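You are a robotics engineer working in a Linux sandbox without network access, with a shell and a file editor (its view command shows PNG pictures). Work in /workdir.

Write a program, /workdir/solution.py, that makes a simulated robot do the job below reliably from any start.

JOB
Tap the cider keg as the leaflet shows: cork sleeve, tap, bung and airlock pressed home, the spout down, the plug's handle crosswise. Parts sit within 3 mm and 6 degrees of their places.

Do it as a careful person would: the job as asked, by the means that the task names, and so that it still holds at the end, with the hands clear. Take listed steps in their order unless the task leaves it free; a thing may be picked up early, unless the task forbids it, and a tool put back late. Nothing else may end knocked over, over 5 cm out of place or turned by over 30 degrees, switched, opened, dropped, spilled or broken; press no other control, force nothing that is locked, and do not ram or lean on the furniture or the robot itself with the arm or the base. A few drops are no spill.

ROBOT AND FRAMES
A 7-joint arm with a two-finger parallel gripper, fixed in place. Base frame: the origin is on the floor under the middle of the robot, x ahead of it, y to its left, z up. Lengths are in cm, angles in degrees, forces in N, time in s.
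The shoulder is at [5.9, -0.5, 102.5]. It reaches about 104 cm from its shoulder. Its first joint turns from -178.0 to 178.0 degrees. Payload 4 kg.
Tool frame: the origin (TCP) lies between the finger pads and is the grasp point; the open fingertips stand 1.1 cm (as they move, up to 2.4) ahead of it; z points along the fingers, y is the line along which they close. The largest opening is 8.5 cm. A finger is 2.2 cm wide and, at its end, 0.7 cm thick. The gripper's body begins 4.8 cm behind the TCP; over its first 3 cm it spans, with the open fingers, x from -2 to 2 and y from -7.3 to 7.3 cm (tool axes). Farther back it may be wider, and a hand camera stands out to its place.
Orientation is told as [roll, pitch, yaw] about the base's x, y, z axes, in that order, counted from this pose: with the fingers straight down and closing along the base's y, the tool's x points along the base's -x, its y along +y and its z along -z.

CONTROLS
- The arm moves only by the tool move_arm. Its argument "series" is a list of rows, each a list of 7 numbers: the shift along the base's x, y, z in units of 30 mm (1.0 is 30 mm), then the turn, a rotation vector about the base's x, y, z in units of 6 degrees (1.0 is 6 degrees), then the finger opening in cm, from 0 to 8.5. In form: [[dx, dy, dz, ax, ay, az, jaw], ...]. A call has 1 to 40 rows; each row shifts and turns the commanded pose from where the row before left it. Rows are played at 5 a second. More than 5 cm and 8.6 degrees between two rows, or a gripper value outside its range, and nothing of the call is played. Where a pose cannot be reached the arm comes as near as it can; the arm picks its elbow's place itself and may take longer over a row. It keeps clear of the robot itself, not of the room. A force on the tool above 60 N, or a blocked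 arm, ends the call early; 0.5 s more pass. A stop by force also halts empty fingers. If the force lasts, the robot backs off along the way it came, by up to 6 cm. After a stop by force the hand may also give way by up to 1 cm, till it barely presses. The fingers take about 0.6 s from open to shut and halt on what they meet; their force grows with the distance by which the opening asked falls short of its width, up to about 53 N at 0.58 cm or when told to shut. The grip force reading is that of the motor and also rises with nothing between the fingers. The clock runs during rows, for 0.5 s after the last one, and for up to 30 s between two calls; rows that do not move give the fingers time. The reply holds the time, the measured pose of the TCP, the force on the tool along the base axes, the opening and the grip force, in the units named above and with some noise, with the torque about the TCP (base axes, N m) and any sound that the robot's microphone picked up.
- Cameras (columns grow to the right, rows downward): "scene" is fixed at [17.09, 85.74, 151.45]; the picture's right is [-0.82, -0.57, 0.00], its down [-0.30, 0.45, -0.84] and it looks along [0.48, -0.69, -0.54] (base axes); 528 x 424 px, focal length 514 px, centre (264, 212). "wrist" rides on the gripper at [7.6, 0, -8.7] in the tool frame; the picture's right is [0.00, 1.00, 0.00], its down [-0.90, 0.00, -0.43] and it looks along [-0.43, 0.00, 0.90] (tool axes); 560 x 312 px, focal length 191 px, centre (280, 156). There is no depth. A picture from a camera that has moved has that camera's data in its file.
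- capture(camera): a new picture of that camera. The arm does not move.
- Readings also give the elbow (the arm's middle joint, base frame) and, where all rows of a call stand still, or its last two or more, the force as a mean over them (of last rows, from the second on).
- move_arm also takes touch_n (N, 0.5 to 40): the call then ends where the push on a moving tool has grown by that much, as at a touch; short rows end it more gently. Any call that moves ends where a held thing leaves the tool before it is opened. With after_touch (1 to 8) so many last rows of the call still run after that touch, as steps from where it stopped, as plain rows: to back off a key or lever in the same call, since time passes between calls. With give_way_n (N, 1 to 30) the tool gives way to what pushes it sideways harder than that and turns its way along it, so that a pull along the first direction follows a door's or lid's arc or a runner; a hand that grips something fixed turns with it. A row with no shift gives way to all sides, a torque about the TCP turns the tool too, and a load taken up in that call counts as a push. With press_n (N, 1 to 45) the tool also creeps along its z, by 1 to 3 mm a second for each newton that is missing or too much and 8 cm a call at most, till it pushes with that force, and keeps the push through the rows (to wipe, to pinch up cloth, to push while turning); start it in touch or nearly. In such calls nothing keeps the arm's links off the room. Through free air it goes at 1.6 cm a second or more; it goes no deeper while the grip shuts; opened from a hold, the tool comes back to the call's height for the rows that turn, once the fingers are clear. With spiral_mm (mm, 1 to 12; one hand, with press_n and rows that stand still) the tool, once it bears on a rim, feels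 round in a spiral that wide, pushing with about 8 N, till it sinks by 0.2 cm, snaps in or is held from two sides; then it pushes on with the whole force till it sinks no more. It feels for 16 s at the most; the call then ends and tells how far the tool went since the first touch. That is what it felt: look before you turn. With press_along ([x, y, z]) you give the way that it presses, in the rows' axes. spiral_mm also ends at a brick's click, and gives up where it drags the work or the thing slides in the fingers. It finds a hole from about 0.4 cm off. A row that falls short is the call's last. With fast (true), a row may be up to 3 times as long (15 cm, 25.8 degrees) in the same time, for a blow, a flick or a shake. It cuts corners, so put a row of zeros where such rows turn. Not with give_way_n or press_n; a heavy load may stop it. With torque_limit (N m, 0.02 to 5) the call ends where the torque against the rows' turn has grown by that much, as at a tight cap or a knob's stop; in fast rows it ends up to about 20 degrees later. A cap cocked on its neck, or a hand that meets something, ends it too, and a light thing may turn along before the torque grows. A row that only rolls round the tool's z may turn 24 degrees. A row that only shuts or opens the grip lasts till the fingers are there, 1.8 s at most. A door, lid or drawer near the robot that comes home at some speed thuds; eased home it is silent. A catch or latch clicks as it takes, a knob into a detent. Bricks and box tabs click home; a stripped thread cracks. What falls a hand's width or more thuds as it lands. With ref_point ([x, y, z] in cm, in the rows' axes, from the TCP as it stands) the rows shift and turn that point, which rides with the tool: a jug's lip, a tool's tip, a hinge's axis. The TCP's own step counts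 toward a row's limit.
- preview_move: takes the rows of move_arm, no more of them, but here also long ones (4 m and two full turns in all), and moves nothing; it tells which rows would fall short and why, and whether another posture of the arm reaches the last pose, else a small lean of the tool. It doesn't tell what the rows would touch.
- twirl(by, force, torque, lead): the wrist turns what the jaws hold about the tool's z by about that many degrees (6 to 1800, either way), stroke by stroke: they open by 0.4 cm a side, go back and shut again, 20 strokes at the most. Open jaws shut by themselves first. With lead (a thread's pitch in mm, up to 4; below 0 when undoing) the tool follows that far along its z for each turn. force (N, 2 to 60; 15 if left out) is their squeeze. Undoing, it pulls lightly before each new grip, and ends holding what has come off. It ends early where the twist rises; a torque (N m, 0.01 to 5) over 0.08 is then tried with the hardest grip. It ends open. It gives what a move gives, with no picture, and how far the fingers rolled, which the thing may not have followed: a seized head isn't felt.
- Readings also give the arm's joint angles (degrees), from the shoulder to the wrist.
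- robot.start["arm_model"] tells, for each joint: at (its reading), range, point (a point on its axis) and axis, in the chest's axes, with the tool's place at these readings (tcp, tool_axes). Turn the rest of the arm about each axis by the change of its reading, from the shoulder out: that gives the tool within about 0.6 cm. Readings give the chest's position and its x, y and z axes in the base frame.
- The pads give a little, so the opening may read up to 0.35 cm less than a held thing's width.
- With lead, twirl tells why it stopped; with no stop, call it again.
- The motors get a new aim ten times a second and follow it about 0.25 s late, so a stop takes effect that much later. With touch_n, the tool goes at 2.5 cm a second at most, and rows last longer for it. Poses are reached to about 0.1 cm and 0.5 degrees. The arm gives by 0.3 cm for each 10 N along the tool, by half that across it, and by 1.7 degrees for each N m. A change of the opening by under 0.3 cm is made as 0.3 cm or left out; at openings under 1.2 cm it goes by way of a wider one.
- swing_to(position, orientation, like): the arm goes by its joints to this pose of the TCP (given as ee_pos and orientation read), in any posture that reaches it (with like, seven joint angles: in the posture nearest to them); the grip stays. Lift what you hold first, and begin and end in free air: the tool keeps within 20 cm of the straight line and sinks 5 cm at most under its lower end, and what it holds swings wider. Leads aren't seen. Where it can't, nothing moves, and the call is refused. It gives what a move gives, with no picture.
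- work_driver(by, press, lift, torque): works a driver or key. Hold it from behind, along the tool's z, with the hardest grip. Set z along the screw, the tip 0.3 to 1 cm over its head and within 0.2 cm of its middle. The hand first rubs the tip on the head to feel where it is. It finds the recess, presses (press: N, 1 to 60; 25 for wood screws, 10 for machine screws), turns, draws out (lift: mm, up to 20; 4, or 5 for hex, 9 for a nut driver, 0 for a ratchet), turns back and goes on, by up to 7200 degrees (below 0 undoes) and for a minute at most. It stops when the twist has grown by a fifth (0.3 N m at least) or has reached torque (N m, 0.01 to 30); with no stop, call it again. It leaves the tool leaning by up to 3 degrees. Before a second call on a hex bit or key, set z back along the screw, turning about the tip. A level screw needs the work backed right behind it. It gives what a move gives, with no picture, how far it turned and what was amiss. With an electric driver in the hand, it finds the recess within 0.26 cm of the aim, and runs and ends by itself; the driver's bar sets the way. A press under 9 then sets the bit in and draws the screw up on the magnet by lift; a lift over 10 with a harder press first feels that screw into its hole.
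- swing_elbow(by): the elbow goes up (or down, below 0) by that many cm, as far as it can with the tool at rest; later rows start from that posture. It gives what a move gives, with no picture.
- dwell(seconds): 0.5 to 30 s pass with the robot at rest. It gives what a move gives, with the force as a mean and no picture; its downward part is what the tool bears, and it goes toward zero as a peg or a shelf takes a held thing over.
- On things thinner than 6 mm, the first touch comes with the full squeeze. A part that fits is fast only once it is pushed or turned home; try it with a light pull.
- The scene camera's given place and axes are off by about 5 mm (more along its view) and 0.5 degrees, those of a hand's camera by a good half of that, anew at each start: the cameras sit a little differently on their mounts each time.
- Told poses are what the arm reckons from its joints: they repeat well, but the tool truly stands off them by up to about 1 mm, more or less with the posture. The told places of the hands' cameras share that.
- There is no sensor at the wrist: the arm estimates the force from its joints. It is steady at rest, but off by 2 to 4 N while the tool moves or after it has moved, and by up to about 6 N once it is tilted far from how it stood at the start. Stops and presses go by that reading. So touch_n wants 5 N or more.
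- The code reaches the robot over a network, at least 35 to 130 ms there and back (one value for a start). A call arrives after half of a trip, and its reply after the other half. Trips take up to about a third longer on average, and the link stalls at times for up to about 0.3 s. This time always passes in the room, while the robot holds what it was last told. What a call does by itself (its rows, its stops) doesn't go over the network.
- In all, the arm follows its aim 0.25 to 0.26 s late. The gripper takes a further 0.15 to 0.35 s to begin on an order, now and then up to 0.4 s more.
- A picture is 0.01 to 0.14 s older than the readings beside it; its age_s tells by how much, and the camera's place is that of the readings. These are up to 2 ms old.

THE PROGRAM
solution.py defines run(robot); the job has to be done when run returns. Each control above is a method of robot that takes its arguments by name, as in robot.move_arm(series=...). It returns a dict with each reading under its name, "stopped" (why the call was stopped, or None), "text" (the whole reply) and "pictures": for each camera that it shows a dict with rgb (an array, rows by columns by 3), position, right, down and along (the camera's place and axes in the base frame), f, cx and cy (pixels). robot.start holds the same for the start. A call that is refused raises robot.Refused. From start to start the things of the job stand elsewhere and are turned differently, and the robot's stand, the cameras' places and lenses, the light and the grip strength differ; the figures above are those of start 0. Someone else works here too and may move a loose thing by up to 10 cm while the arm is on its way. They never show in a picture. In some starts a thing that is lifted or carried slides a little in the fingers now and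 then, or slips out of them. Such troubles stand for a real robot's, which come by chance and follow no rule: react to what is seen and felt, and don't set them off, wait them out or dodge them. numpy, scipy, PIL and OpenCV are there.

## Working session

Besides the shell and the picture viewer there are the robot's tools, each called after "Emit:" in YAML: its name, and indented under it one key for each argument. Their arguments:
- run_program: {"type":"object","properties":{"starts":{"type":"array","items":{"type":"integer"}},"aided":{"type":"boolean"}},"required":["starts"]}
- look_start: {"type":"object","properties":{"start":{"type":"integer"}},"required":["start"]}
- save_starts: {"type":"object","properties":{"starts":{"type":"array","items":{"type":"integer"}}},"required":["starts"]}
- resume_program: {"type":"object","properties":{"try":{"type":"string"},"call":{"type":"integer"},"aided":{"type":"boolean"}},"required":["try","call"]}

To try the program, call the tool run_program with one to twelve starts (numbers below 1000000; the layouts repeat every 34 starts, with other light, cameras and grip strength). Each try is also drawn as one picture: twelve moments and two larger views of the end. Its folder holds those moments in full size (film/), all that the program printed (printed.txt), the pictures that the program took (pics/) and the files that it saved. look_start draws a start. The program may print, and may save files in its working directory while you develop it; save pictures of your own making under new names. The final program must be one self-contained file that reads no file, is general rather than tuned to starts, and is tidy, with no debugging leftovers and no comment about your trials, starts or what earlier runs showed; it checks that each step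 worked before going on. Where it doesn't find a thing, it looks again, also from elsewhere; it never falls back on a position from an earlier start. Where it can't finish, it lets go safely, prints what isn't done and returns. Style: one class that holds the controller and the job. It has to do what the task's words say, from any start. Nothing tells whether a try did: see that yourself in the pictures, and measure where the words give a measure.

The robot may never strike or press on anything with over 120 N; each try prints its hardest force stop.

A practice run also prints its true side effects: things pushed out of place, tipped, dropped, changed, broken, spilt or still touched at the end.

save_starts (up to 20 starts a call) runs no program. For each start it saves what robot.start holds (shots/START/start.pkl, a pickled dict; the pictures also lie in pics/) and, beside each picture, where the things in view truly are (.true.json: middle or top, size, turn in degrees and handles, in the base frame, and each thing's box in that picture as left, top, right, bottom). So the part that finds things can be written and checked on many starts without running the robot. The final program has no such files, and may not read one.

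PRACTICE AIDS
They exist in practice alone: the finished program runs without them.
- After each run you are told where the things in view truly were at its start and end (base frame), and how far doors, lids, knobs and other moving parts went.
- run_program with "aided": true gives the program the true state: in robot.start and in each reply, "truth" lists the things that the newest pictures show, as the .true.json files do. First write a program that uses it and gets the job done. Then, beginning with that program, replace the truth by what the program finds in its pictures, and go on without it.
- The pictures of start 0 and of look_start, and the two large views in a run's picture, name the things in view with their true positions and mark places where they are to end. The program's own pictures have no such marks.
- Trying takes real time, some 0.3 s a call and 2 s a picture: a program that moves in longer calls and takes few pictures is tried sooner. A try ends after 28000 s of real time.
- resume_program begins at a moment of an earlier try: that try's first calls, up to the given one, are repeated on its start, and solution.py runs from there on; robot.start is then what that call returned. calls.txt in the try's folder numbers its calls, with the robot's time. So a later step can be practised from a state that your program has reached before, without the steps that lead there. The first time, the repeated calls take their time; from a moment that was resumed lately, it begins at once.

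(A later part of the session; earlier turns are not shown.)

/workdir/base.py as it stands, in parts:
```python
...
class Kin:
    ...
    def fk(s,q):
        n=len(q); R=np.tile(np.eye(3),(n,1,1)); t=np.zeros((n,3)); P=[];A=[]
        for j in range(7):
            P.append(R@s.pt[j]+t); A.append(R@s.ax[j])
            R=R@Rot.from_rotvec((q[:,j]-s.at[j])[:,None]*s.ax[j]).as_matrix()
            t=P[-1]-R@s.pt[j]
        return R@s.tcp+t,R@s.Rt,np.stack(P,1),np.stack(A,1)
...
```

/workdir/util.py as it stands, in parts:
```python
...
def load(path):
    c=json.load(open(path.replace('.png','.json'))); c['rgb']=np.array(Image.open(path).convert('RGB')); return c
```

View /tmp/ov0.png

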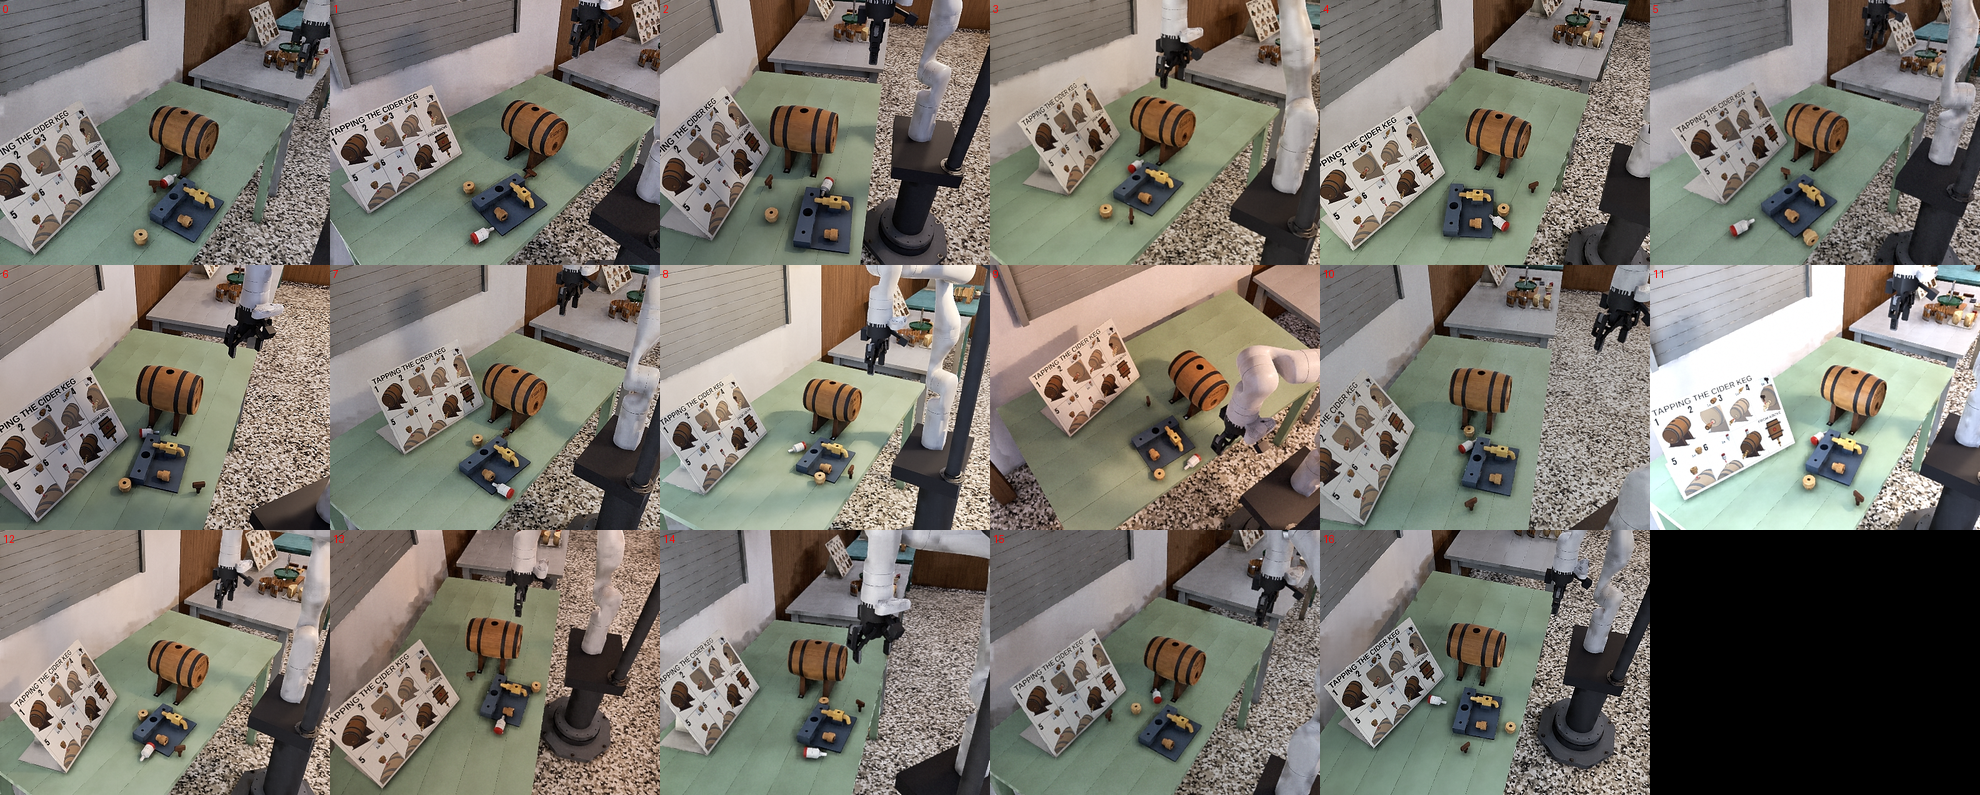

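View /tmp/ov1.png

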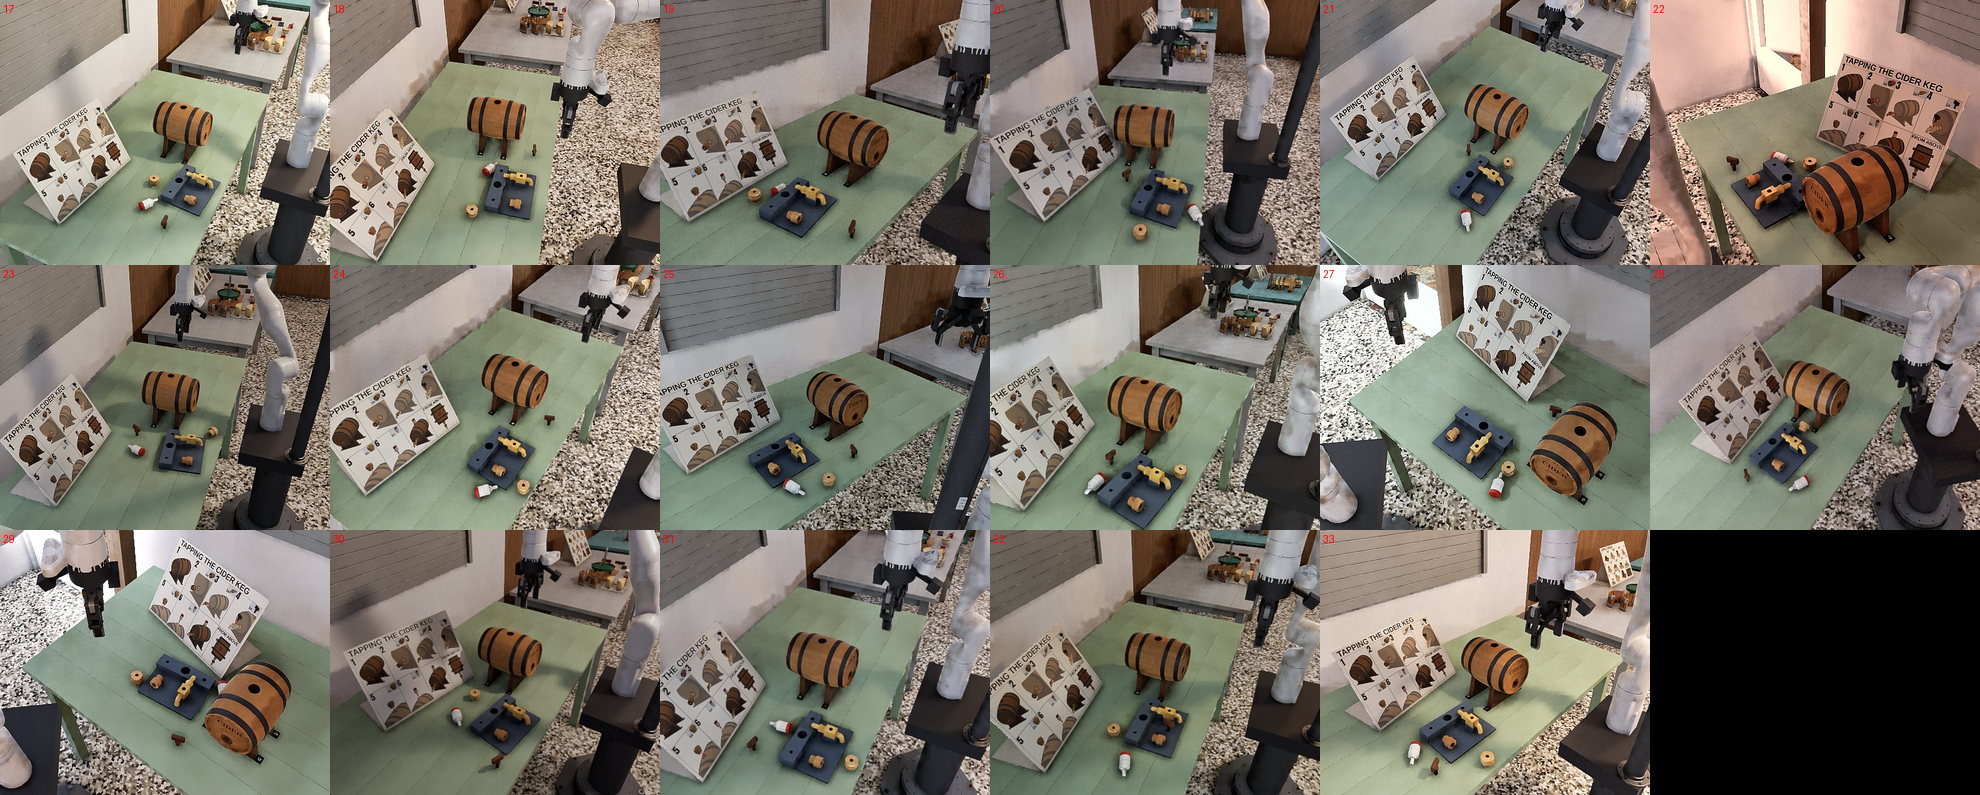

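```bash
cd /workdir && python3 -c "
import pickle,json,numpy as np,glob
for n in range(34):
    T={}
    for f in glob.glob(f'shots/{n}/pics/*.true.json'):
        for t in json.load(open(f))['things']: T[t['name'].split()[-1]]=t
    s=pickle.load(open(f'shots/{n}/start.pkl','rb'))
    a=np.radians(T['tap']['yaw']+90); R=np.array([[np.cos(a),-np.sin(a)],[np.sin(a),np.cos(a)]])
    o=np.array(T['sleeve']['centre'][:2])-R@[-2.3,6]
    print(n,'board',o.round(1),round(np.degrees(a)),'az',round(np.degrees(np.arctan2(o[1],o[0]-6))),' | '.join(k+' '+str((R.T@(np.array(T[k]['centre'][:2])-o)).round(1))+' z%.1f t%d'%(T[k]['centre'][2],T[k]['tilt']) for k in('plug','bung','airlock') if k in T),'q',np.round(s['joint angles']).astype(int), np.round(s['ee_pos']).astype(int))
"; ls runs; ls runs/008_start0; cat runs/008_start0/printed.txt | tail -60
```

```text
0 board [53.8 19.6] 0 az 22 plug [14.1 -0.9] z76.5 t0 | bung [ 4.9 18.3] z75.7 t0 | airlock [12.5 -7.7] z75.6 t88 q [ -12    1   13   86    0   94 -155] [ 35 -13 116]
1 board [37.  39.2] -6 az 52 plug [  6.1 -14.7] z75.0 t95 | bung [13.7  7.2] z75.7 t0 | airlock [-4.6 14.5] z75.6 t88 q [120 -22  74  79  22 106 140] [ 37   7 120]
2 board [36.1 49.9] 4 az 59 plug [ 20.9 -10.5] z76.5 t0 | bung [16.6  1.7] z75.7 t0 | airlock [  1.7 -11.8] z75.6 t88 q [ 49   4   0  76   0 101 131] [ 28  25 119]
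3 board [42.8 31.6] 3 az 41 plug [-4.4 16. ] z76.5 t0 | bung [ 4.4 17.8] z75.7 t0 | airlock [11.3 -8.2] z75.6 t88 q [ 25  14 -12  75   3  92 143] [ 40  23 114]
4 board [57.4 47.1] 23 az 43 plug [-22.6  -9.9] z76.5 t0 | bung [-11.7   0.1] z75.7 t0 | airlock [-9.8  4.4] z75.6 t88 q [86  7  0 86  0 87 93] [  8  37 111]
5 board [36.6 55. ] -7 az 61 plug [13.7 -5.9] z76.5 t0 | bung [-11.7   7.5] z75.8 t90 | airlock [ 6.  18.4] z75.6 t88 q [122 -20  75  82  20 103 138] [ 36  10 118]
6 board [43.5 39.4] 51 az 46 plug [-14.2   7.8] z76.5 t0 | bung [ 8.5 12.5] z75.7 t0 | airlock [  8. -12.] z75.6 t88 q [-29  24 -69  79  23  92 142] [ 45  11 112]
7 board [37.5 40.7] -6 az 52 plug [  8.  -13.4] z75.5 t64 | bung [13.  -3.8] z75.7 t0 | airlock [-9.5  6.7] z75.8 t92 q [107 -29  68  81  28 108 148] [ 38  -2 119]
8 board [39.  32.3] 2 az 44 plug [-12.1   4.5] z76.5 t0 | bung [-3.  11.7] z75.7 t0 | airlock [14.1 -0.7] z75.6 t88 q [ 67   4   6  79   0  97 119] [ 22  30 117]
9 board [49.7 32.6] -3 az 37 plug [19.1 -5.3] z76.5 t0 | bung [-10.5   8.8] z75.7 t0 | airlock [-13.   -4.4] z75.6 t88 q [ 60   4  -2  84   0  92 118] [ 22  30 115]
10 board [46.7 15.6] 45 az 21 plug [ 2.9 17.2] z76.5 t0 | bung [ 12.2 -12.9] z75.7 t0 | airlock [10.6 -6.6] z75.6 t88 q [  -5    2   20   76    0  103 -155] [ 35 -13 120]
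11 board [41.7 36.5] 8 az 46 plug [-12.8  15.3] z76.5 t0 | bung [ 3.9 15.5] z75.7 t0 | airlock [10.  -6.1] z75.6 t88 q [ 28   2   0  76   0 102 152] [ 34  16 120]
12 board [39. 48.] 0 az 55 plug [-10.9   7.3] z76.5 t0 | bung [11.3 -0.9] z75.7 t0 | airlock [-1.  13.9] z75.6 t88 q [ 15   1 -11  84   0  94 154] [ 35  14 116]
13 board [39.2 39.8] -6 az 50 plug [18.1 -5.7] z76.5 t0 | bung [-9.6 -9.5] z75.7 t0 | airlock [-1.3 11.6] z75.6 t88 q [ 32  14  -7  78   2  88 140] [ 38  25 111]
14 board [45.1 29.9] 40 az 37 plug [ -7.9 -14.8] z76.5 t0 | bung [  6.5 -12.7] z75.7 t0 | airlock [-0.6 14.4] z75.6 t88 q [ 65   5   1  78   0  97 116] [ 21  31 117]
15 board [51.5 -1.8] -2 az -2 plug [23.6  7.6] z76.5 t0 | bung [17.7 -2. ] z75.7 t0 | airlock [ 15.3 -13.5] z75.6 t88 q [ -24    4   19   70   -1  107 -138] [ 31 -21 123]
16 board [46.1 52.2] 5 az 52 plug [ 1.4 16.9] z76.5 t0 | bung [-13.3   4.7] z75.7 t0 | airlock [17.4 -2.2] z75.6 t88 q [ 54   4  -1  82   0  94 125] [ 25  28 116]
17 board [40.4 36.4] -4 az 47 plug [ 0.5 20.6] z76.5 t0 | bung [14.8  3.6] z75.7 t0 | airlock [10.5 14.5] z75.6 t88 q [105 -28  69  80  27 108 150] [ 38  -3 119]
18 board [57.3 13.7] 1 az 15 plug [ -5.5 -21.2] z76.5 t0 | bung [11.8 12.5] z75.7 t0 | airlock [10.  -8.9] z75.6 t88 q [-14  18 -50  79  14  89 145] [ 44  15 111]
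19 board [48.4 41.6] 9 az 44 plug [-19.8   2.1] z76.5 t0 | bung [15.   4.2] z75.7 t0 | airlock [ 9.8 -3.7] z75.6 t88 q [92  8  4 76 -1 97 92] [  7  37 117]
20 board [37.2 47.4] -11 az 57 plug [15.9 -3.3] z76.5 t0 | bung [ 0.9 16.6] z75.7 t0 | airlock [-12.7   3.8] z75.6 t88 q [ 14  14 -23  79   5  88 144] [ 41  21 111]
21 board [39. 43.] 0 az 52 plug [12.8 -9.1] z76.5 t0 | bung [ -3.1 -13.4] z75.7 t0 | airlock [-4.4 15.5] z75.6 t88 q [115 -23  72  82  23 104 142] [ 37   5 118]
22 board [36.6 29.5] 3 az 44 plug [-3.9 15.6] z76.5 t0 | bung [15.3  2. ] z75.7 t0 | airlock [10.1  9.5] z75.6 t88 q [90  8  0 80  0 92 90] [  6  37 114]
23 board [37.3 29.2] 8 az 43 plug [20.9 -7.3] z76.5 t0 | bung [-10.3 -12.9] z75.8 t90 | airlock [18.9  2.7] z75.6 t88 q [-46  35 -88  78  36  99 144] [ 47   0 111]
24 board [54. 18.] 0 az 21 plug [ -6.6 -23.1] z76.5 t0 | bung [-12.5   6.8] z75.7 t0 | airlock [-2.8 13.9] z75.6 t88 q [  -2   13   31   81   -7   88 -148] [ 43 -17 111]
25 board [34.3 58.2] 45 az 64 plug [-14.6 -20.3] z76.5 t0 | bung [-18.1  -5.2] z75.7 t0 | airlock [-13.7   5.1] z75.6 t88 q [120 -21  75  78  21 107 140] [ 37   8 120]
26 board [41.7 42.2] -6 az 50 plug [14.9 -3.7] z76.5 t0 | bung [ -6.2 -11.5] z75.7 t0 | airlock [12.3  7. ] z75.6 t88 q [-114  -25  -73   83  -25  104 -144] [ 38   0 117]
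27 board [44.5 17.2] 46 az 24 plug [ 24.8 -14.7] z76.5 t0 | bung [ -1.1 -14.7] z75.7 t0 | airlock [ -6.6 -15.1] z75.6 t88 q [ 44   3   0  78   0  99 136] [ 30  23 119]
28 board [67.3 -0.3] -49 az 0 plug [ 2.9 16.2] z76.5 t0 | bung [  1.3 -13.3] z75.8 t70 | airlock [-13.    7.3] z75.6 t88 q [ 21   2 -12  83   0  95 147] [ 33  18 116]
29 board [54.6 22.6] 51 az 25 plug [-17.  -10.7] z76.5 t0 | bung [-4.4 12.5] z75.7 t0 | airlock [  5.5 -14.2] z75.6 t88 q [124 -18  78  79  18 104 138] [ 36  11 120]
30 board [36.9 41.7] -7 az 53 plug [-8.1 15.1] z76.5 t0 | bung [17.6 -3. ] z75.7 t0 | airlock [14.5  9.4] z75.6 t88 q [ -2  16 -40  79  10  89 142] [ 42  19 111]
31 board [39. 43.] 0 az 52 plug [17.9  9.4] z76.5 t0 | bung [-11.9   1.8] z75.7 t0 | airlock [14.7 -1.1] z75.6 t88 q [ 54   4  -1  77   0  99 124] [ 25  28 118]
32 board [44.9 35.2] 2 az 42 plug [-3.8  0.1] z77.3 t0 | bung [13.   7.8] z75.7 t0 | airlock [ 4.  18.3] z75.6 t88 q [ 66   5   0  78   0  97 114] [ 20  32 117]
33 board [42.7 42.3] 0 az 49 plug [-7.6 15.2] z76.5 t0 | bung [-15.6   2.1] z75.7 t0 | airlock [ 1.9 16.4] z75.6 t88 q [ 66   5  -1  82   0  93 113] [ 20  32 115]
002_start1
004_start0
005_start0
006_start0
007_start0
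008_start0
calls.txt
film
film.png
pics
printed.txt
shots.pkl
solution.py
chest axes: [[1.0, 0.0, 0.0009], [0.0, 1.0, 0.0003], [-0.0009, -0.0003, 1.0]]
at t 204.8 pos [66.91, 13.24, 79.37] cmd [66.91 13.24 79.37] ori [0.5, -15.9, -0.3] [  0.5 -15.9  -0.3] F [-6.5, -8.5, 36.6] T [0.29, 0.09, -0.03] w 4.72 16.6 q [-3.6, 52.8, -31.7, 84.6, -133.2, -39.9, -48.6] stop None
RESYNC time_s: 207.2
ee_pos: [67.15, 14.68, 79.88]
orientation: [1.8, -16.9, 0.0]
wrist_force: [-0.1, -2.4, 3.4]
mean force: [-3.69, -3.56, 39.01]
wrist_torque: [0.05, -0.02, 0.02]
grip_width: 0.0
finger_force: 42.8
joint angles: [-3.2, 52.3, -32.2, 85.0, -132.9, -38.7, -49.3]
elbow: [39.01, -2.49, 128.49]
joints allow a turn about the tool's z of: [150.0, -240.0]
chest position: [-0.0, 0.01, 102.49]
chest axes: [[1.0, -0.0001, 0.0001], [0.0001, 1.0, 0.0], [-0.0001, 0.0, 1.0]]
stopped in row 3: the held thing left the tool; the commanded pose is now the measured one
shut t 207.2 pos [67.15, 14.68, 79.88] cmd [67.15 14.68 79.88] ori [1.8, -16.9, 0.0] [  1.8 -16.9   0. ] F [-0.1, -2.4, 3.4] T [0.05, -0.02, 0.02] w 0.0 42.8 q [-3.2, 52.3, -32.2, 85.0, -132.9, -38.7, -49.3] stop stopped in row 3: the held thing left the tool; the commanded pose is now the measured one
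RESYNC time_s: 208.1
ee_pos: [66.54, 13.59, 80.78]
orientation: [1.6, -17.0, 0.1]
wrist_force: [-1.6, -3.2, 1.0]
wrist_torque: [0.29, -0.24, -0.05]
grip_width: 0.0
finger_force: 42.6
joint angles: [-4.7, 50.7, -32.8, 86.7, -133.2, -38.6, -48.6]
elbow: [38.2, -3.29, 129.4]
joints allow a turn about the tool's z of: [150.0, -240.0]
chest position: [0.01, 0.01, 102.49]
chest axes: [[1.0, 0.0, 0.0], [0.0, 1.0, 0.0], [0.0, 0.0, 1.0]]
stopped in row 2: the held thing left the tool; the commanded pose is now the measured one
       white airlock [66.6, 11.9, 75.6] -167.0 88
swing like [-15.  14.   4. 101. 105. -34. -87.] t 224.1 pos [68.2, -2.48, 113.98] cmd [ 68.19  -2.45 114.  ] ori [0.1, 60.3, -159.9] [   0.   60. -160.] F [0.5, -1.3, 2.0] T [-0.32, 0.26, -0.12] w 0.0 43.0 q [-14.1, 14.4, 4.5, 101.8, 103.7, -34.5, -86.0] stop None
pre t 225.4 pos [68.18, -2.51, 105.11] cmd [ 68.19  -2.45 105.16] ori [0.2, 59.9, -159.8] [   0.   60. -160.] F [0.9, -0.7, 1.3] T [-0.37, 0.16, -0.12] w 0.0 42.8 q [-16.4, 21.4, 1.6, 110.4, 81.0, -32.8, -58.4] stop None
       white airlock [66.6, 11.9, 75.6] -167.0 88
       white airlock [66.6, 11.9, 75.6] -167.0 88
in t 229.2 pos [68.15, -2.45, 102.03] cmd [ 68.19  -2.45 102.06] ori [0.3, 59.8, -159.7] [   0.   60. -160.] F [-0.4, -1.0, 1.0] T [-0.35, -0.07, -0.13] w 0.0 43.2 q [-16.1, 24.6, 2.0, 112.8, 72.8, -34.2, -48.8] stop None
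       white airlock [66.6, 11.9, 75.6] -167.0 88
  push [ 68.22  -2.46 101.76] lag -0.05 [0.3, 59.8, -159.7] [-0.2 -1.7  1.9] [-0.44, 0.05, -0.05] 0.0 None None
  push [ 68.19  -2.44 101.55] lag -0.01 [0.3, 59.8, -159.7] [-0.1 -1.7  2.3] [-0.32, 0.18, 0.01] 0.0 None None
  push [ 68.22  -2.47 101.29] lag -0.02 [0.3, 59.8, -159.7] [-1.4 -2.   3. ] [-0.38, 0.18, -0.02] 0.0 None None
  push [ 68.2   -2.44 101.09] lag 0.03 [0.3, 59.8, -159.7] [-1.  -1.3  2.8] [-0.44, 0.09, 0.01] 0.0 None None
  push [ 68.19  -2.43 100.8 ] lag -0.01 [0.3, 59.8, -159.7] [ 0.  -2.   2.3] [-0.44, 0.26, -0.02] 0.0 None None
  push [ 68.22  -2.45 100.57] lag 0.01 [0.3, 59.8, -159.7] [-0.4 -0.8  2.4] [-0.54, 0.16, -0.15] 0.0 None None
  push [ 68.22  -2.47 100.28] lag -0.03 [0.2, 59.8, -159.7] [-0.2 -1.8  1.7] [-0.28, 0.02, 0.03] 0.0 None None
  push [ 68.21  -2.44 100.06] lag 0.00 [0.3, 59.8, -159.7] [-0.6 -1.7  1.3] [-0.22, -0.02, -0.02] 0.0 None None
  push [68.19 -2.43 99.82] lag 0.01 [0.3, 59.8, -159.7] [ 0.2 -2.1  0.7] [-0.22, 0.07, 0.1] 0.0 None None
  push [68.19 -2.41 99.54] lag -0.02 [0.3, 59.8, -159.7] [ 0.2 -1.8  0.5] [-0.05, -0.21, 0.01] 0.0 None None
  push [68.17 -2.43 99.33] lag 0.02 [0.3, 59.8, -159.7] [ 0.5 -1.1 -0.2] [-0.26, -0.15, -0.06] 0.0 None None
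  push [68.19 -2.42 99.01] lag -0.05 [0.3, 59.8, -159.7] [ 0.2 -1.1  0.3] [-0.36, -0.1, -0.23] 0.0 None None
  push [68.19 -2.45 98.81] lag 0.00 [0.3, 59.8, -159.7] [ 0.6 -1.2  0.3] [-0.32, -0.04, -0.07] 0.0 None None
  push [68.22 -2.45 98.5 ] lag -0.06 [0.3, 59.8, -159.7] [-0.1 -1.4 -0.1] [-0.16, -0.05, -0.05] 0.0 None None
  push [68.21 -2.44 98.3 ] lag -0.01 [0.3, 59.8, -159.7] [-0.1 -0.4 -0.8] [-0.24, -0.14, -0.3] 0.0 None None
  push [68.2  -2.46 98.07] lag 0.01 [0.3, 59.8, -159.7] [ 0.7 -0.5 -0.4] [-0.39, -0.05, -0.19] 0.0 None None
  push [68.2  -2.47 97.8 ] lag -0.01 [0.3, 59.8, -159.7] [ 0.1 -0.7 -0.1] [-0.31, -0.08, -0.12] 0.0 None None
  push [68.22 -2.47 97.54] lag -0.02 [0.3, 59.8, -159.7] [ 0.2 -1.1  0.2] [-0.4, -0.03, -0.02] 0.0 None None
       white airlock [66.6, 11.9, 75.6] -167.0 88
relax t 251.2 pos [68.22, -2.48, 97.56] cmd [68.19 -2.45 97.54] ori [0.3, 59.8, -159.7] [   0.   60. -160.] F [0.4, -1.3, 0.1] T [-0.39, -0.03, 0.0] w 0.0 42.4 q [-15.2, 29.8, 3.3, 115.5, 62.7, -37.9, -36.8] stop None
open t 253.2 pos [68.21, -2.48, 97.46] cmd [68.19 -2.45 97.54] ori [0.3, 59.8, -159.7] [   0.   60. -160.] F [0.3, -1.6, -0.1] T [-0.24, 0.02, 0.04] w 4.6 0.0 q [-15.1, 29.9, 3.3, 115.5, 62.4, -38.0, -36.5] stop None
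back t 254.7 pos [64.1, -3.96, 99.99] cmd [ 64.12  -3.93 100.04] ori [0.3, 59.9, -159.7] [   0.   60. -160.] F [0.2, -2.7, 0.4] T [-0.07, -0.09, 0.03] w 4.6 0.1 q [-19.3, 23.7, 3.3, 120.3, 68.8, -39.5, -39.9] stop None
       white airlock [66.6, 11.9, 75.6] -167.0 88
```

```bash
cd /workdir && python3 -c "
import pickle,numpy as np
from base import *
np.set_printoptions(precision=3,suppress=True)
for n in (0,1,9):
    s=pickle.load(open(f'shots/{n}/start.pkl','rb')); k=Kin(s)
    t,R,P,A=k.fk(np.zeros((1,7))); print(t,R,P,A,sep='\n')
"; cat runs/008_start0/printed.txt | head -120 | cut -c1-230; cat runs/008_start0/calls.txt | head -20
```

```text
[[  6.003   0.15  206.932]]
[[[-1. -0. -0.]
  [ 0. -1. -0.]
  [-0. -0.  1.]]]
[[[  6.      0.01   89.64 ]
  [  6.005  -0.531 102.48 ]
  [  5.999  -1.165 123.521]
  [  6.009  -0.528 144.555]
  [  6.005   0.109 165.388]
  [  6.005   0.124 175.982]
  [  6.005   0.144 192.732]]]
[[[ 0.  0.  1.]
  [-0.  1.  0.]
  [-0. -0. -1.]
  [-0.  1.  0.]
  [-0.  0. -1.]
  [ 0.  1.  0.]
  [ 0.  0. -1.]]]
[[  5.999   0.141 206.956]]
[[[-1.  0. -0.]
  [-0. -1. -0.]
  [-0. -0.  1.]]]
[[[  6.      0.     89.65 ]
  [  6.002  -0.542 102.49 ]
  [  5.998  -1.173 123.534]
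  [  5.996  -0.534 144.567]
  [  5.995   0.108 165.417]
  [  6.      0.115 176.006]
  [  5.998   0.142 192.746]]]
[[[ 0.  0.  1.]
  [-0.  1.  0.]
  [-0. -0. -1.]
  [-0.  1.  0.]
  [ 0.  0. -1.]
  [-0.  1.  0.]
  [ 0.  0. -1.]]]
[[  6.023   0.155 206.929]]
[[[-1. -0.  0.]
  [ 0. -1.  0.]
  [ 0.  0.  1.]]]
[[[  6.01    0.01   89.63 ]
  [  6.012  -0.532 102.47 ]
  [  6.01   -1.17  123.504]
  [  6.013  -0.523 144.548]
  [  6.018   0.109 165.389]
  [  6.02    0.13  175.979]
  [  6.015   0.15  192.719]]]
[[[ 0.  0.  1.]
  [ 0.  1.  0.]
  [-0. -0. -1.]
  [ 0.  1.  0.]
  [-0.  0. -1.]
  [ 0.  1.  0.]
  [-0. -0. -1.]]]
swing like [  15.   15.  -33.   90. -150.  -61.  -57.] t 12.4 pos [49.48, 25.64, 108.0] cmd [ 49.44  25.62 108.  ] ori [0.1, -25.1, -0.2] [  0. -25.  -0.] F [1.7, -0.8, 1.6] T [-0.09, 0.32, -0.12] w 5.03 0.2 q [15.1, 15.4, -32.7, 
at t 17.3 pos [49.45, 25.61, 78.08] cmd [49.44 25.62 78.11] ori [0.0, -25.1, -0.2] [  0. -25.  -0.] F [0.7, -0.6, 0.3] T [-0.16, 0.21, -0.04] w 5.03 0.2 q [37.6, 39.9, -3.5, 116.2, -102.2, -18.6, -114.1] stop None
shut t 18.8 pos [49.46, 25.62, 78.1] cmd [49.44 25.62 78.11] ori [0.0, -25.2, -0.2] [  0. -25.  -0.] F [0.8, -0.7, 0.5] T [-0.15, 0.24, -0.04] w 3.2 51.9 q [37.6, 39.9, -3.5, 116.2, -102.2, -18.6, -114.1] stop None
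       cork sleeve [51.5, 25.7, 80.5] -90.0 89
swing like [ -61.   16.  -72.   99. -157.  -53.  -17.] t 27.1 pos [53.1, -1.99, 107.95] cmd [ 53.04  -2.   108.  ] ori [-0.2, -24.8, -0.1] [  0. -25.  -0.] F [0.4, -2.8, 1.1] T [0.18, 0.12, 0.01] w 3.2 52.6 q [-60.4, 15.8, -71.7, 
pre t 29.0 pos [53.0, -1.93, 85.73] cmd [53.04 -2.   85.71] ori [-0.2, -24.8, -0.1] [  0. -25.  -0.] F [2.3, -1.9, -0.7] T [0.17, 0.21, -0.15] w 3.2 53.0 q [-24.6, 28.2, -28.5, 123.0, -116.3, -14.0, -58.4] stop None
       cork sleeve [55.1, -1.9, 84.1] -90.0 89
       cork sleeve [56.8, -1.9, 84.0] -90.0 89
in t 32.8 pos [55.87, -2.01, 85.66] cmd [55.94 -2.   85.71] ori [0.0, -25.1, -0.2] [  0. -25.  -0.] F [0.3, -3.0, -0.2] T [-0.04, -0.14, 0.02] w 3.2 52.2 q [-25.7, 31.4, -31.0, 118.1, -118.5, -16.8, -55.2] stop None
       cork sleeve [57.9, -2.0, 84.0] -90.0 89
  push [56.16 -2.01 85.66] lag 0.03 [0.0, -25.1, -0.3] [-0.6 -3.  -0.1] [0.02, -0.06, 0.02] 3.2 None None
  push [56.39 -2.01 85.66] lag 0.05 [0.0, -25.1, -0.3] [-0.3 -3.6 -0.6] [-0.14, -0.04, -0.06] 3.2 None None
  push [56.66 -2.02 85.64] lag 0.03 [0.0, -25.1, -0.2] [-1.1 -3.2 -0.2] [0.01, -0.11, 0.05] 3.2 None None
  push [56.68 -2.02 85.64] lag 0.26 [0.0, -25.0, -0.2] [-4.9 -2.7  1.3] [-0.01, 0.0, -0.01] 3.2 None None
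  push [56.69 -2.04 85.64] lag 0.50 [0.0, -24.8, -0.1] [-10.4  -2.1   3.2] [0.04, 0.0, 0.04] 3.2 None None
  push [56.71 -2.04 85.65] lag 0.73 [0.0, -24.5, -0.2] [-14.3  -2.4   3. ] [0.01, 0.03, 0.02] 3.2 None None
  push [56.71 -2.03 85.61] lag 0.98 [-0.1, -24.4, -0.1] [-19.   -2.5   5.4] [-0.02, 0.06, 0.01] 3.2 None None
  push [56.74 -2.04 85.6 ] lag 1.20 [-0.2, -24.0, 0.0] [-23.6  -1.8   6.2] [-0.04, 0.2, 0.04] 3.2 None None
  push [56.76 -2.04 85.59] lag 1.43 [-0.1, -23.8, -0.1] [-27.6  -1.9   8.7] [-0.09, 0.23, 0.06] 3.2 None None
  push [56.83 -2.04 85.61] lag 1.61 [-0.3, -23.5, 0.0] [-28.6  -2.9   9.7] [-0.1, 0.78, 0.05] 3.2 snap None
       cork sleeve [58.9, -2.0, 84.0] -90.0 90
relax t 45.6 pos [56.82, -2.05, 85.59] cmd [56.83 -2.   85.71] ori [-0.3, -24.8, 0.0] [  0. -25.  -0.] F [1.3, -2.8, -2.8] T [-0.31, 0.21, -0.17] w 3.2 52.5 q [-26.0, 32.7, -32.1, 116.1, -119.5, -18.6, -53.6] stop None
open t 47.1 pos [56.77, -1.98, 85.67] cmd [56.83 -2.   85.71] ori [0.0, -25.2, -0.1] [  0. -25.  -0.] F [1.4, -1.0, -0.1] T [-0.06, 0.28, -0.14] w 5.07 0.1 q [-25.9, 32.4, -31.6, 116.6, -119.1, -17.7, -54.2] stop None
back t 48.7 pos [54.63, -1.98, 90.25] cmd [54.72 -2.   90.24] ori [0.0, -25.3, -0.1] [  0. -25.  -0.] F [1.4, 0.7, 0.4] T [-0.26, 0.16, -0.21] w 5.07 0.1 q [-35.3, 27.2, -43.1, 117.2, -129.1, -24.0, -44.6] stop None
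       cork sleeve [58.9, -2.0, 84.0] -90.0 90
swing like [  -8.   17.  -42.   87. -160.  -68.  -37.] t 54.3 pos [50.72, 15.68, 108.01] cmd [ 50.75  15.63 108.  ] ori [-0.2, -15.3, -0.1] [  0. -15.  -0.] F [1.0, -0.3, 1.1] T [-0.01, 0.09, -0.21] w 4.68 0.0 q [-8.1, 16.6, -42.1
at t 58.3 pos [50.69, 15.66, 80.06] cmd [50.75 15.63 80.09] ori [-0.2, -15.2, -0.1] [  0. -15.  -0.] F [-0.2, -0.1, 1.2] T [-0.11, 0.05, -0.1] w 4.68 0.1 q [9.0, 36.8, -20.1, 114.5, -130.1, -24.0, -69.0] stop None
shut t 60.0 pos [50.77, 15.61, 80.07] cmd [50.75 15.63 80.09] ori [0.2, -15.1, -0.1] [  0. -15.  -0.] F [0.1, -1.1, 1.8] T [0.06, 0.02, -0.01] w 2.61 52.4 q [8.3, 36.9, -20.6, 114.4, -130.5, -24.0, -68.2] stop None
       wooden tap [52.2, 15.7, 82.1] -90.0 90
swing like [ -56.   11.  -62.   96. -168.  -64.   -8.] t 66.0 pos [47.8, -1.94, 107.98] cmd [ 47.81  -2.   108.  ] ori [0.0, -14.8, 0.0] [  0. -15.  -0.] F [1.3, -3.2, 1.5] T [0.27, 0.26, -0.01] w 2.61 53.4 q [-54.9, 10.4, -60.4, 
pre t 68.0 pos [47.83, -1.98, 85.52] cmd [47.81 -2.   85.49] ori [-0.1, -15.1, 0.1] [  0. -15.  -0.] F [2.1, -1.8, 3.0] T [0.07, 0.28, -0.04] w 2.61 52.7 q [-30.8, 27.5, -36.5, 122.3, -138.7, -24.9, -36.6] stop None
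       wooden tap [49.3, -2.0, 83.5] -90.0 90
       wooden tap [51.0, -2.0, 83.5] -90.0 90
in t 72.4 pos [51.51, -2.02, 85.47] cmd [51.51 -2.   85.49] ori [-0.2, -15.1, 0.0] [  0. -15.  -0.] F [-0.5, -1.5, 3.1] T [-0.1, 0.15, -0.16] w 2.61 53.2 q [-29.3, 31.3, -36.5, 115.8, -138.9, -28.5, -35.5] stop None
       wooden tap [53.0, -2.0, 83.5] -90.0 90
  push [51.71 -2.01 85.46] lag 0.05 [-0.1, -15.1, -0.1] [-1.4 -1.2  3.7] [-0.31, -0.17, -0.22] 2.61 None None
  push [51.95 -2.01 85.45] lag 0.06 [-0.2, -15.1, -0.1] [-0.7 -0.5  2.6] [-0.44, -0.08, -0.21] 2.61 None None
  push [52.25 -2.04 85.48] lag 0.01 [-0.1, -15.1, 0.0] [-0.9  0.   2.8] [-0.35, -0.12, -0.16] 2.61 None None
  push [52.32 -2.02 85.43] lag 0.19 [-0.2, -15.1, 0.0] [-4.4 -0.4  4.3] [-0.33, -0.07, -0.17] 2.61 None None
  push [52.41 -2.05 85.49] lag 0.35 [-0.2, -15.0, -0.1] [-7.7 -1.6  4.2] [-0.14, -0.05, -0.2] 2.61 snap None
       wooden tap [53.9, -2.0, 83.5] -90.0 90
relax t 79.5 pos [52.41, -2.06, 85.48] cmd [52.41 -2.   85.49] ori [-0.1, -15.1, 0.0] [  0. -15.  -0.] F [-1.8, -1.0, 2.4] T [-0.15, 0.02, -0.17] w 2.61 52.7 q [-29.2, 32.2, -36.7, 114.1, -139.1, -29.5, -35.0] stop None
open t 81.0 pos [52.42, -2.04, 85.49] cmd [52.41 -2.   85.49] ori [-0.1, -15.1, 0.0] [  0. -15.  -0.] F [-0.9, -0.2, 2.3] T [-0.16, 0.05, -0.15] w 4.6 0.0 q [-29.2, 32.2, -36.7, 114.1, -139.1, -29.5, -35.0] stop None
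back t 82.8 pos [51.07, -1.98, 90.29] cmd [51.12 -2.   90.32] ori [-0.1, -15.1, 0.0] [  0. -15.  -0.] F [0.7, -1.4, -0.8] T [0.09, 0.01, -0.13] w 4.6 0.0 q [-35.4, 26.8, -44.2, 112.9, -146.1, -36.2, -28.8] stop None
       wooden tap [53.9, -2.0, 83.5] -90.0 90
swing like [  21.   54.  -19.   19. -149. -107.  -83.] t 89.9 pos [67.63, 19.16, 108.04] cmd [ 67.65  19.16 108.  ] ori [0.0, -15.0, -60.2] [  0. -15. -60.] F [0.6, -2.4, 0.0] T [0.3, 0.06, -0.08] w 5.62 0.1 q [20.9, 53.9, -23.1, 
at t 94.0 pos [67.64, 19.16, 79.47] cmd [67.65 19.16 79.46] ori [-0.1, -15.0, -60.1] [  0. -15. -60.] F [1.7, -1.0, 1.1] T [0.02, 0.29, -0.04] w 5.62 0.0 q [15.5, 60.3, -21.0, 60.1, -143.1, -65.4, -103.3] stop None
shut t 95.8 pos [67.65, 19.17, 79.5] cmd [67.65 19.16 79.46] ori [0.0, -15.0, -60.1] [  0. -15. -60.] F [1.8, -1.3, 1.3] T [0.06, 0.31, -0.04] w 4.02 52.5 q [15.5, 60.3, -21.1, 60.1, -143.1, -65.4, -103.3] stop None
       tap plug [68.0, 18.7, 80.5] 30.0 0
swing like [ -43.   17.  -54.   89. -163.  -66.  -12.] t 103.7 pos [52.42, -1.93, 108.01] cmd [ 52.44  -2.   108.  ] ori [-0.1, -15.0, 0.1] [  0. -15.  -0.] F [2.0, -1.3, 0.2] T [0.03, 0.3, -0.06] w 4.02 53.0 q [-42.7, 17.0, -53.1
pre t 105.2 pos [52.4, -1.95, 92.88] cmd [52.44 -2.   92.86] ori [-0.1, -14.9, 0.1] [  0. -15.  -0.] F [-0.2, -0.1, 1.1] T [-0.13, -0.06, -0.02] w 4.02 52.8 q [-35.4, 25.7, -44.6, 108.0, -150.7, -41.2, -24.1] stop None
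       tap plug [53.0, -1.9, 89.9] 90.0 0
       tap plug [53.0, -2.0, 88.2] 90.0 0
RESYNC time_s: 108.4
ee_pos: [52.4, -2.0, 90.72]
orientation: [-0.1, -14.9, 0.1]
wrist_force: [-3.2, -2.3, 1.8]
wrist_torque: [0.17, -0.58, 0.02]
grip_width: 4.02
finger_force: 52.9
joint angles: [-33.7, 27.4, -42.4, 110.0, -148.1, -37.7, -26.5]
elbow: [21.4, -11.1, 139.99]
joints allow a turn about the tool's z of: [170.0, -240.0]
chest position: [-0.01, -0.0, 102.48]
chest axes: [[1.0, 0.0, 0.0], [0.0, 1.0, 0.0], [0.0, 0.0, 1.0]]
stopped in row 6: the force on the tool changed by as much as was asked; the commanded pose now lies on the row's line, as far along as the tool got
in t 108.4 pos [52.4, -2.0, 90.72] cmd [52.4  -2.   90.72] ori [-0.1, -14.9, 0.1] [ -0.1 -14.9   0.1] F [-3.2, -2.3, 1.8] T [0.17, -0.58, 0.02] w 4.02 52.9 q [-33.7, 27.4, -42.4, 110.0, -148.1, -37.7, -26.5] stop stopped in row 6:
       tap plug [53.0, -2.0, 87.7] 90.0 0
  push [52.4  -1.99 90.71] lag 0.24 [-0.1, -15.0, 0.0] [-4.2 -2.5  4.8] [0.19, -0.58, 0.02] 4.02 None None
  push [52.39 -1.99 90.69] lag 0.47 [-0.2, -15.0, 0.1] [-6.4 -2.6 10.6] [0.18, -0.55, 0.02] 4.02 None None
  push [52.36 -1.97 90.34] lag 0.37 [-0.2, -14.7, 0.0] [-5.5 -1.9  8.1] [0.02, -0.35, 0.07] 4.02 None None
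  push [52.36 -1.98 90.33] lag 0.61 [-0.1, -14.8, 0.0] [-8.2 -1.3 12.8] [0.09, -0.29, 0.09] 4.02 None None
  push [52.35 -1.99 90.08] lag 0.61 [-0.2, -14.8, 0.0] [-6.7 -1.4 14. ] [0.05, -0.04, 0.03] 4.02 None None
  push [52.36 -1.97 89.89] lag 0.67 [-0.2, -14.9, 0.1] [-6.9 -1.3 15.6] [0.05, 0.05, -0.04] 4.02 None None
  push [52.35 -1.98 89.65] lag 0.68 [-0.2, -14.9, 0.1] [-7.7 -1.9 15.4] [0.02, 0.0, -0.03] 4.02 None None
  push [52.36 -1.98 89.45] lag 0.73 [-0.3, -15.0, 0.1] [-6.8 -3.6 16.7] [0.06, 0.01, 0.12] 4.02 None None
  push [52.38 -1.99 89.08] lag 0.61 [-0.2, -15.0, 0.1] [-7.1 -2.3 16.2] [0.2, 0.02, 0.1] 4.02 None None
  push [52.34 -1.98 88.91] lag 0.69 [-0.2, -15.0, 0.1] [-7.3 -1.7 16.1] [0.03, 0.1, 0.11] 4.02 None None
  push [52.35 -1.97 88.67] lag 0.70 [-0.3, -15.1, 0.0] [-6.8 -2.9 15.7] [0.15, 0.05, 0.12] 4.02 None None
  push [52.34 -1.99 88.4 ] lag 0.68 [-0.2, -15.2, 0.0] [-7.6 -3.1 16.4] [0.09, -0.07, 0.06] 4.02 None None
  push [52.34 -1.99 88.4 ] lag 0.93 [-0.2, -15.2, 0.1] [-10.   -2.2  20.9] [0.11, -0.07, 0.05] 4.02 None None
  push [52.33 -1.99 88.39] lag 1.17 [-0.2, -15.4, 0.1] [-11.5  -2.4  26.8] [0.13, -0.07, 0.05] 4.02 None None
  push [52.32 -1.99 88.38] lag 1.41 [-0.2, -15.5, 0.1] [-12.7  -2.3  30.8] [0.12, -0.06, 0.03] 4.02 None None
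  push [52.32 -1.99 88.36] lag 1.64 [-0.4, -15.7, 0.1] [-14.2  -2.5  36.4] [0.08, -0.09, 0.02] 4.02 None None
  push [52.36 -2.01 88.23] lag 1.76 [-0.4, -15.8, 0.1] [-14.2  -2.3  38.2] [0.06, -0.11, 0.04] 4.02 None None
  push [52.45 -1.99 88.04] lag 1.82 [-0.4, -15.9, 0.1] [-12.2  -2.   37.7] [0.05, -0.12, -0.02] 4.02 None None
       tap plug [53.0, -2.0, 85.4] 90.0 1
relax t 130.4 pos [52.49, -2.0, 88.09] cmd [52.4  -2.   88.04] ori [-0.2, -15.0, 0.0] [ -0.1 -14.9   0.1] F [2.4, -2.6, 1.6] T [-0.04, 0.31, -0.12] w 4.02 52.9 q [-30.9, 29.6, -39.0, 112.1, -144.3, -33.4, -30.2] stop None
open t 132.0 pos [52.46, -1.95, 88.08] cmd [52.4  -2.   88.04] ori [-0.2, -15.0, 0.0] [ -0.1 -14.9   0.1] F [1.2, -1.1, 1.6] T [0.06, 0.26, -0.02] w 5.66 0.0 q [-30.8, 29.6, -38.9, 112.2, -144.3, -33.4, -30.3] stop None
back t 133.7 pos [51.03, -1.99, 92.84] cmd [51.11 -2.   92.87] ori [-0.2, -15.1, -0.1] [ -0.1 -14.9   0.1] F [1.4, -1.6, 0.4] T [0.1, 0.35, -0.05] w 5.66 0.0 q [-36.8, 24.2, -45.4, 110.6, -151.0, -39.9, -24.4] stop None
       tap plug [53.0, -2.0, 85.5] 90.0 1
refused it found no way there; nothing moved
at t 148.3 pos [58.53, 37.78, 78.08] cmd [58.73 37.86 78.34] ori [-0.3, -15.0, 0.0] [ -0.1 -14.9   0.1] F [0.2, -2.5, 1.2] T [0.13, 0.05, 0.01] w 5.66 0.0 q [25.1, 57.9, -30.9, 74.2, -131.1, -50.6, -71.9] stop None
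shut t 150.2 pos [58.53, 37.77, 78.1] cmd [58.73 37.86 78.34] ori [-0.3, -15.1, 0.0] [ -0.1 -14.9   0.1] F [0.4, -2.2, 1.2] T [0.09, 0.08, 0.0] w 0.0 38.1 q [25.1, 57.9, -30.9, 74.2, -131.1, -50.6, -71.9] stop None
       wooden bung [53.4, 37.5, 75.7] -144.0 0
refused it found no way there; nothing moved
pre t 153.8 pos [58.49, 37.74, 111.72] cmd [ 58.73  37.86 112.  ] ori [0.0, -15.0, 0.1] [ -0.1 -14.9   0.1] F [0.8, -3.2, 1.6] T [0.21, 0.07, 0.19] w 0.0 37.9 q [29.6, 45.1, -39.1, 33.7, -140.7, -96.6, -48.6] stop None
       wooden bung [53.4, 37.5, 75.7] -144.0 0
       wooden bung [53.4, 37.5, 75.7] -144.0 0
in t 166.1 pos [69.27, -2.23, 99.11] cmd [69.42 -2.   99.44] ori [0.0, -15.0, 0.0] [ -0.1 -14.9   0.1] F [3.9, 1.2, 0.3] T [-0.33, 0.43, -0.23] w 0.0 37.9 q [-23.8, 43.1, -45.3, 66.7, -145.7, -66.9, -18.9] stop None
       wooden bung [53.4, 37.5, 75.7] -144.0 0
  push [69.28 -2.23 98.94] lag -0.25 [0.0, -15.1, 0.0] [2.7 0.5 0.9] [-0.27, 0.44, -0.03] 0.0 None None
  push [69.27 -2.23 98.58] lag -0.36 [0.0, -15.1, 0.0] [2.5 0.9 1. ] [-0.2, 0.54, -0.17] 0.0 None None
  push [69.28 -2.21 98.37] lag -0.32 [0.0, -15.1, 0.0] [ 2.  -0.1  1.2] [-0.16, 0.16, -0.11] 0.0 None None
  push [69.28 -2.22 98.15] lag -0.29 [0.0, -15.1, 0.0] [ 2.1 -0.3  0.6] [-0.09, 0.31, -0.03] 0.0 None None
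  push [69.27 -2.2  97.9 ] lag -0.29 [0.0, -15.1, 0.0] [ 2.9 -1.1  0.7] [-0.02, 0.43, 0.06] 0.0 None None
  push [69.3  -2.2  97.71] lag -0.23 [0.0, -15.1, 0.0] [ 2.5 -0.7  1.8] [-0.23, 0.27, -0.02] 0.0 None None
  push [69.3 -2.2 97.7] lag 0.01 [0.0, -15.3, 0.0] [ 1.3 -0.7  5. ] [-0.24, 0.26, -0.02] 0.0 None None
  push [69.29 -2.2  97.69] lag 0.25 [0.0, -15.6, 0.0] [-0.3 -0.9  9. ] [-0.25, 0.19, -0.04] 0.0 None None
  push [69.29 -2.2  97.68] lag 0.49 [-0.1, -15.7, 0.0] [-0.7 -1.  11.3] [-0.26, 0.16, -0.04] 0.0 None None
  push [69.28 -2.2  97.67] lag 0.73 [-0.1, -15.9, 0.0] [-1.2 -1.3 13.8] [-0.27, 0.13, -0.04] 0.0 None None
  push [69.27 -2.19 97.66] lag 0.97 [-0.1, -16.1, 0.0] [-3.1 -1.7 17.4] [-0.23, 0.1, -0.03] 0.0 None None
  push [69.27 -2.19 97.66] lag 1.22 [-0.1, -16.3, 0.0] [-4.4 -1.5 19.8] [-0.27, 0.07, -0.04] 0.0 None None
  push [69.26 -2.17 97.65] lag 1.46 [-0.1, -16.5, 0.0] [-5.7 -1.8 23.5] [-0.23, 0.05, -0.03] 0.0 None None
  push [69.26 -2.17 97.64] lag 1.70 [-0.2, -16.7, 0.0] [-6.5 -1.5 26. ] [-0.27, 0.01, -0.05] 0.0 None None
  push [69.25 -2.17 97.63] lag 1.94 [-0.2, -16.9, 0.0] [-7.8 -1.7 29.9] [-0.26, -0.03, -0.06] 0.0 None None
  push [69.24 -2.17 97.62] lag 2.18 [-0.2, -17.1, 0.0] [-9.  -1.8 32.5] [-0.26, -0.05, -0.06] 0.0 None None
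  push [69.24 -2.17 97.62] lag 2.43 [-0.2, -17.2, 0.0] [-10.2  -2.2  35. ] [-0.23, -0.05, -0.05] 0.0 None None
  push [69.23 -2.17 97.61] lag 2.67 [-0.2, -17.4, 0.0] [-13.1  -1.6  38.9] [-0.21, -0.06, -0.05] 0.0 None None
       wooden bung [53.4, 37.5, 75.7] -144.0 0
1 1.1 s move_arm
2 1.9 s move_arm
3 12.4 s swing_to
4 15.3 s move_arm
5 15.3 s capture
6 17.3 s move_arm
7 18.8 s move_arm
8 20.2 s move_arm
9 20.2 s capture
10 22.2 s move_arm
11 27.1 s swing_to
12 29.0 s move_arm
13 29.1 s capture
14 30.4 s move_arm
15 30.5 s capture
16 32.8 s move_arm
17 32.9 s capture
18 34.1 s move_arm
19 35.2 s move_arm
20 36.4 s move_arm
```

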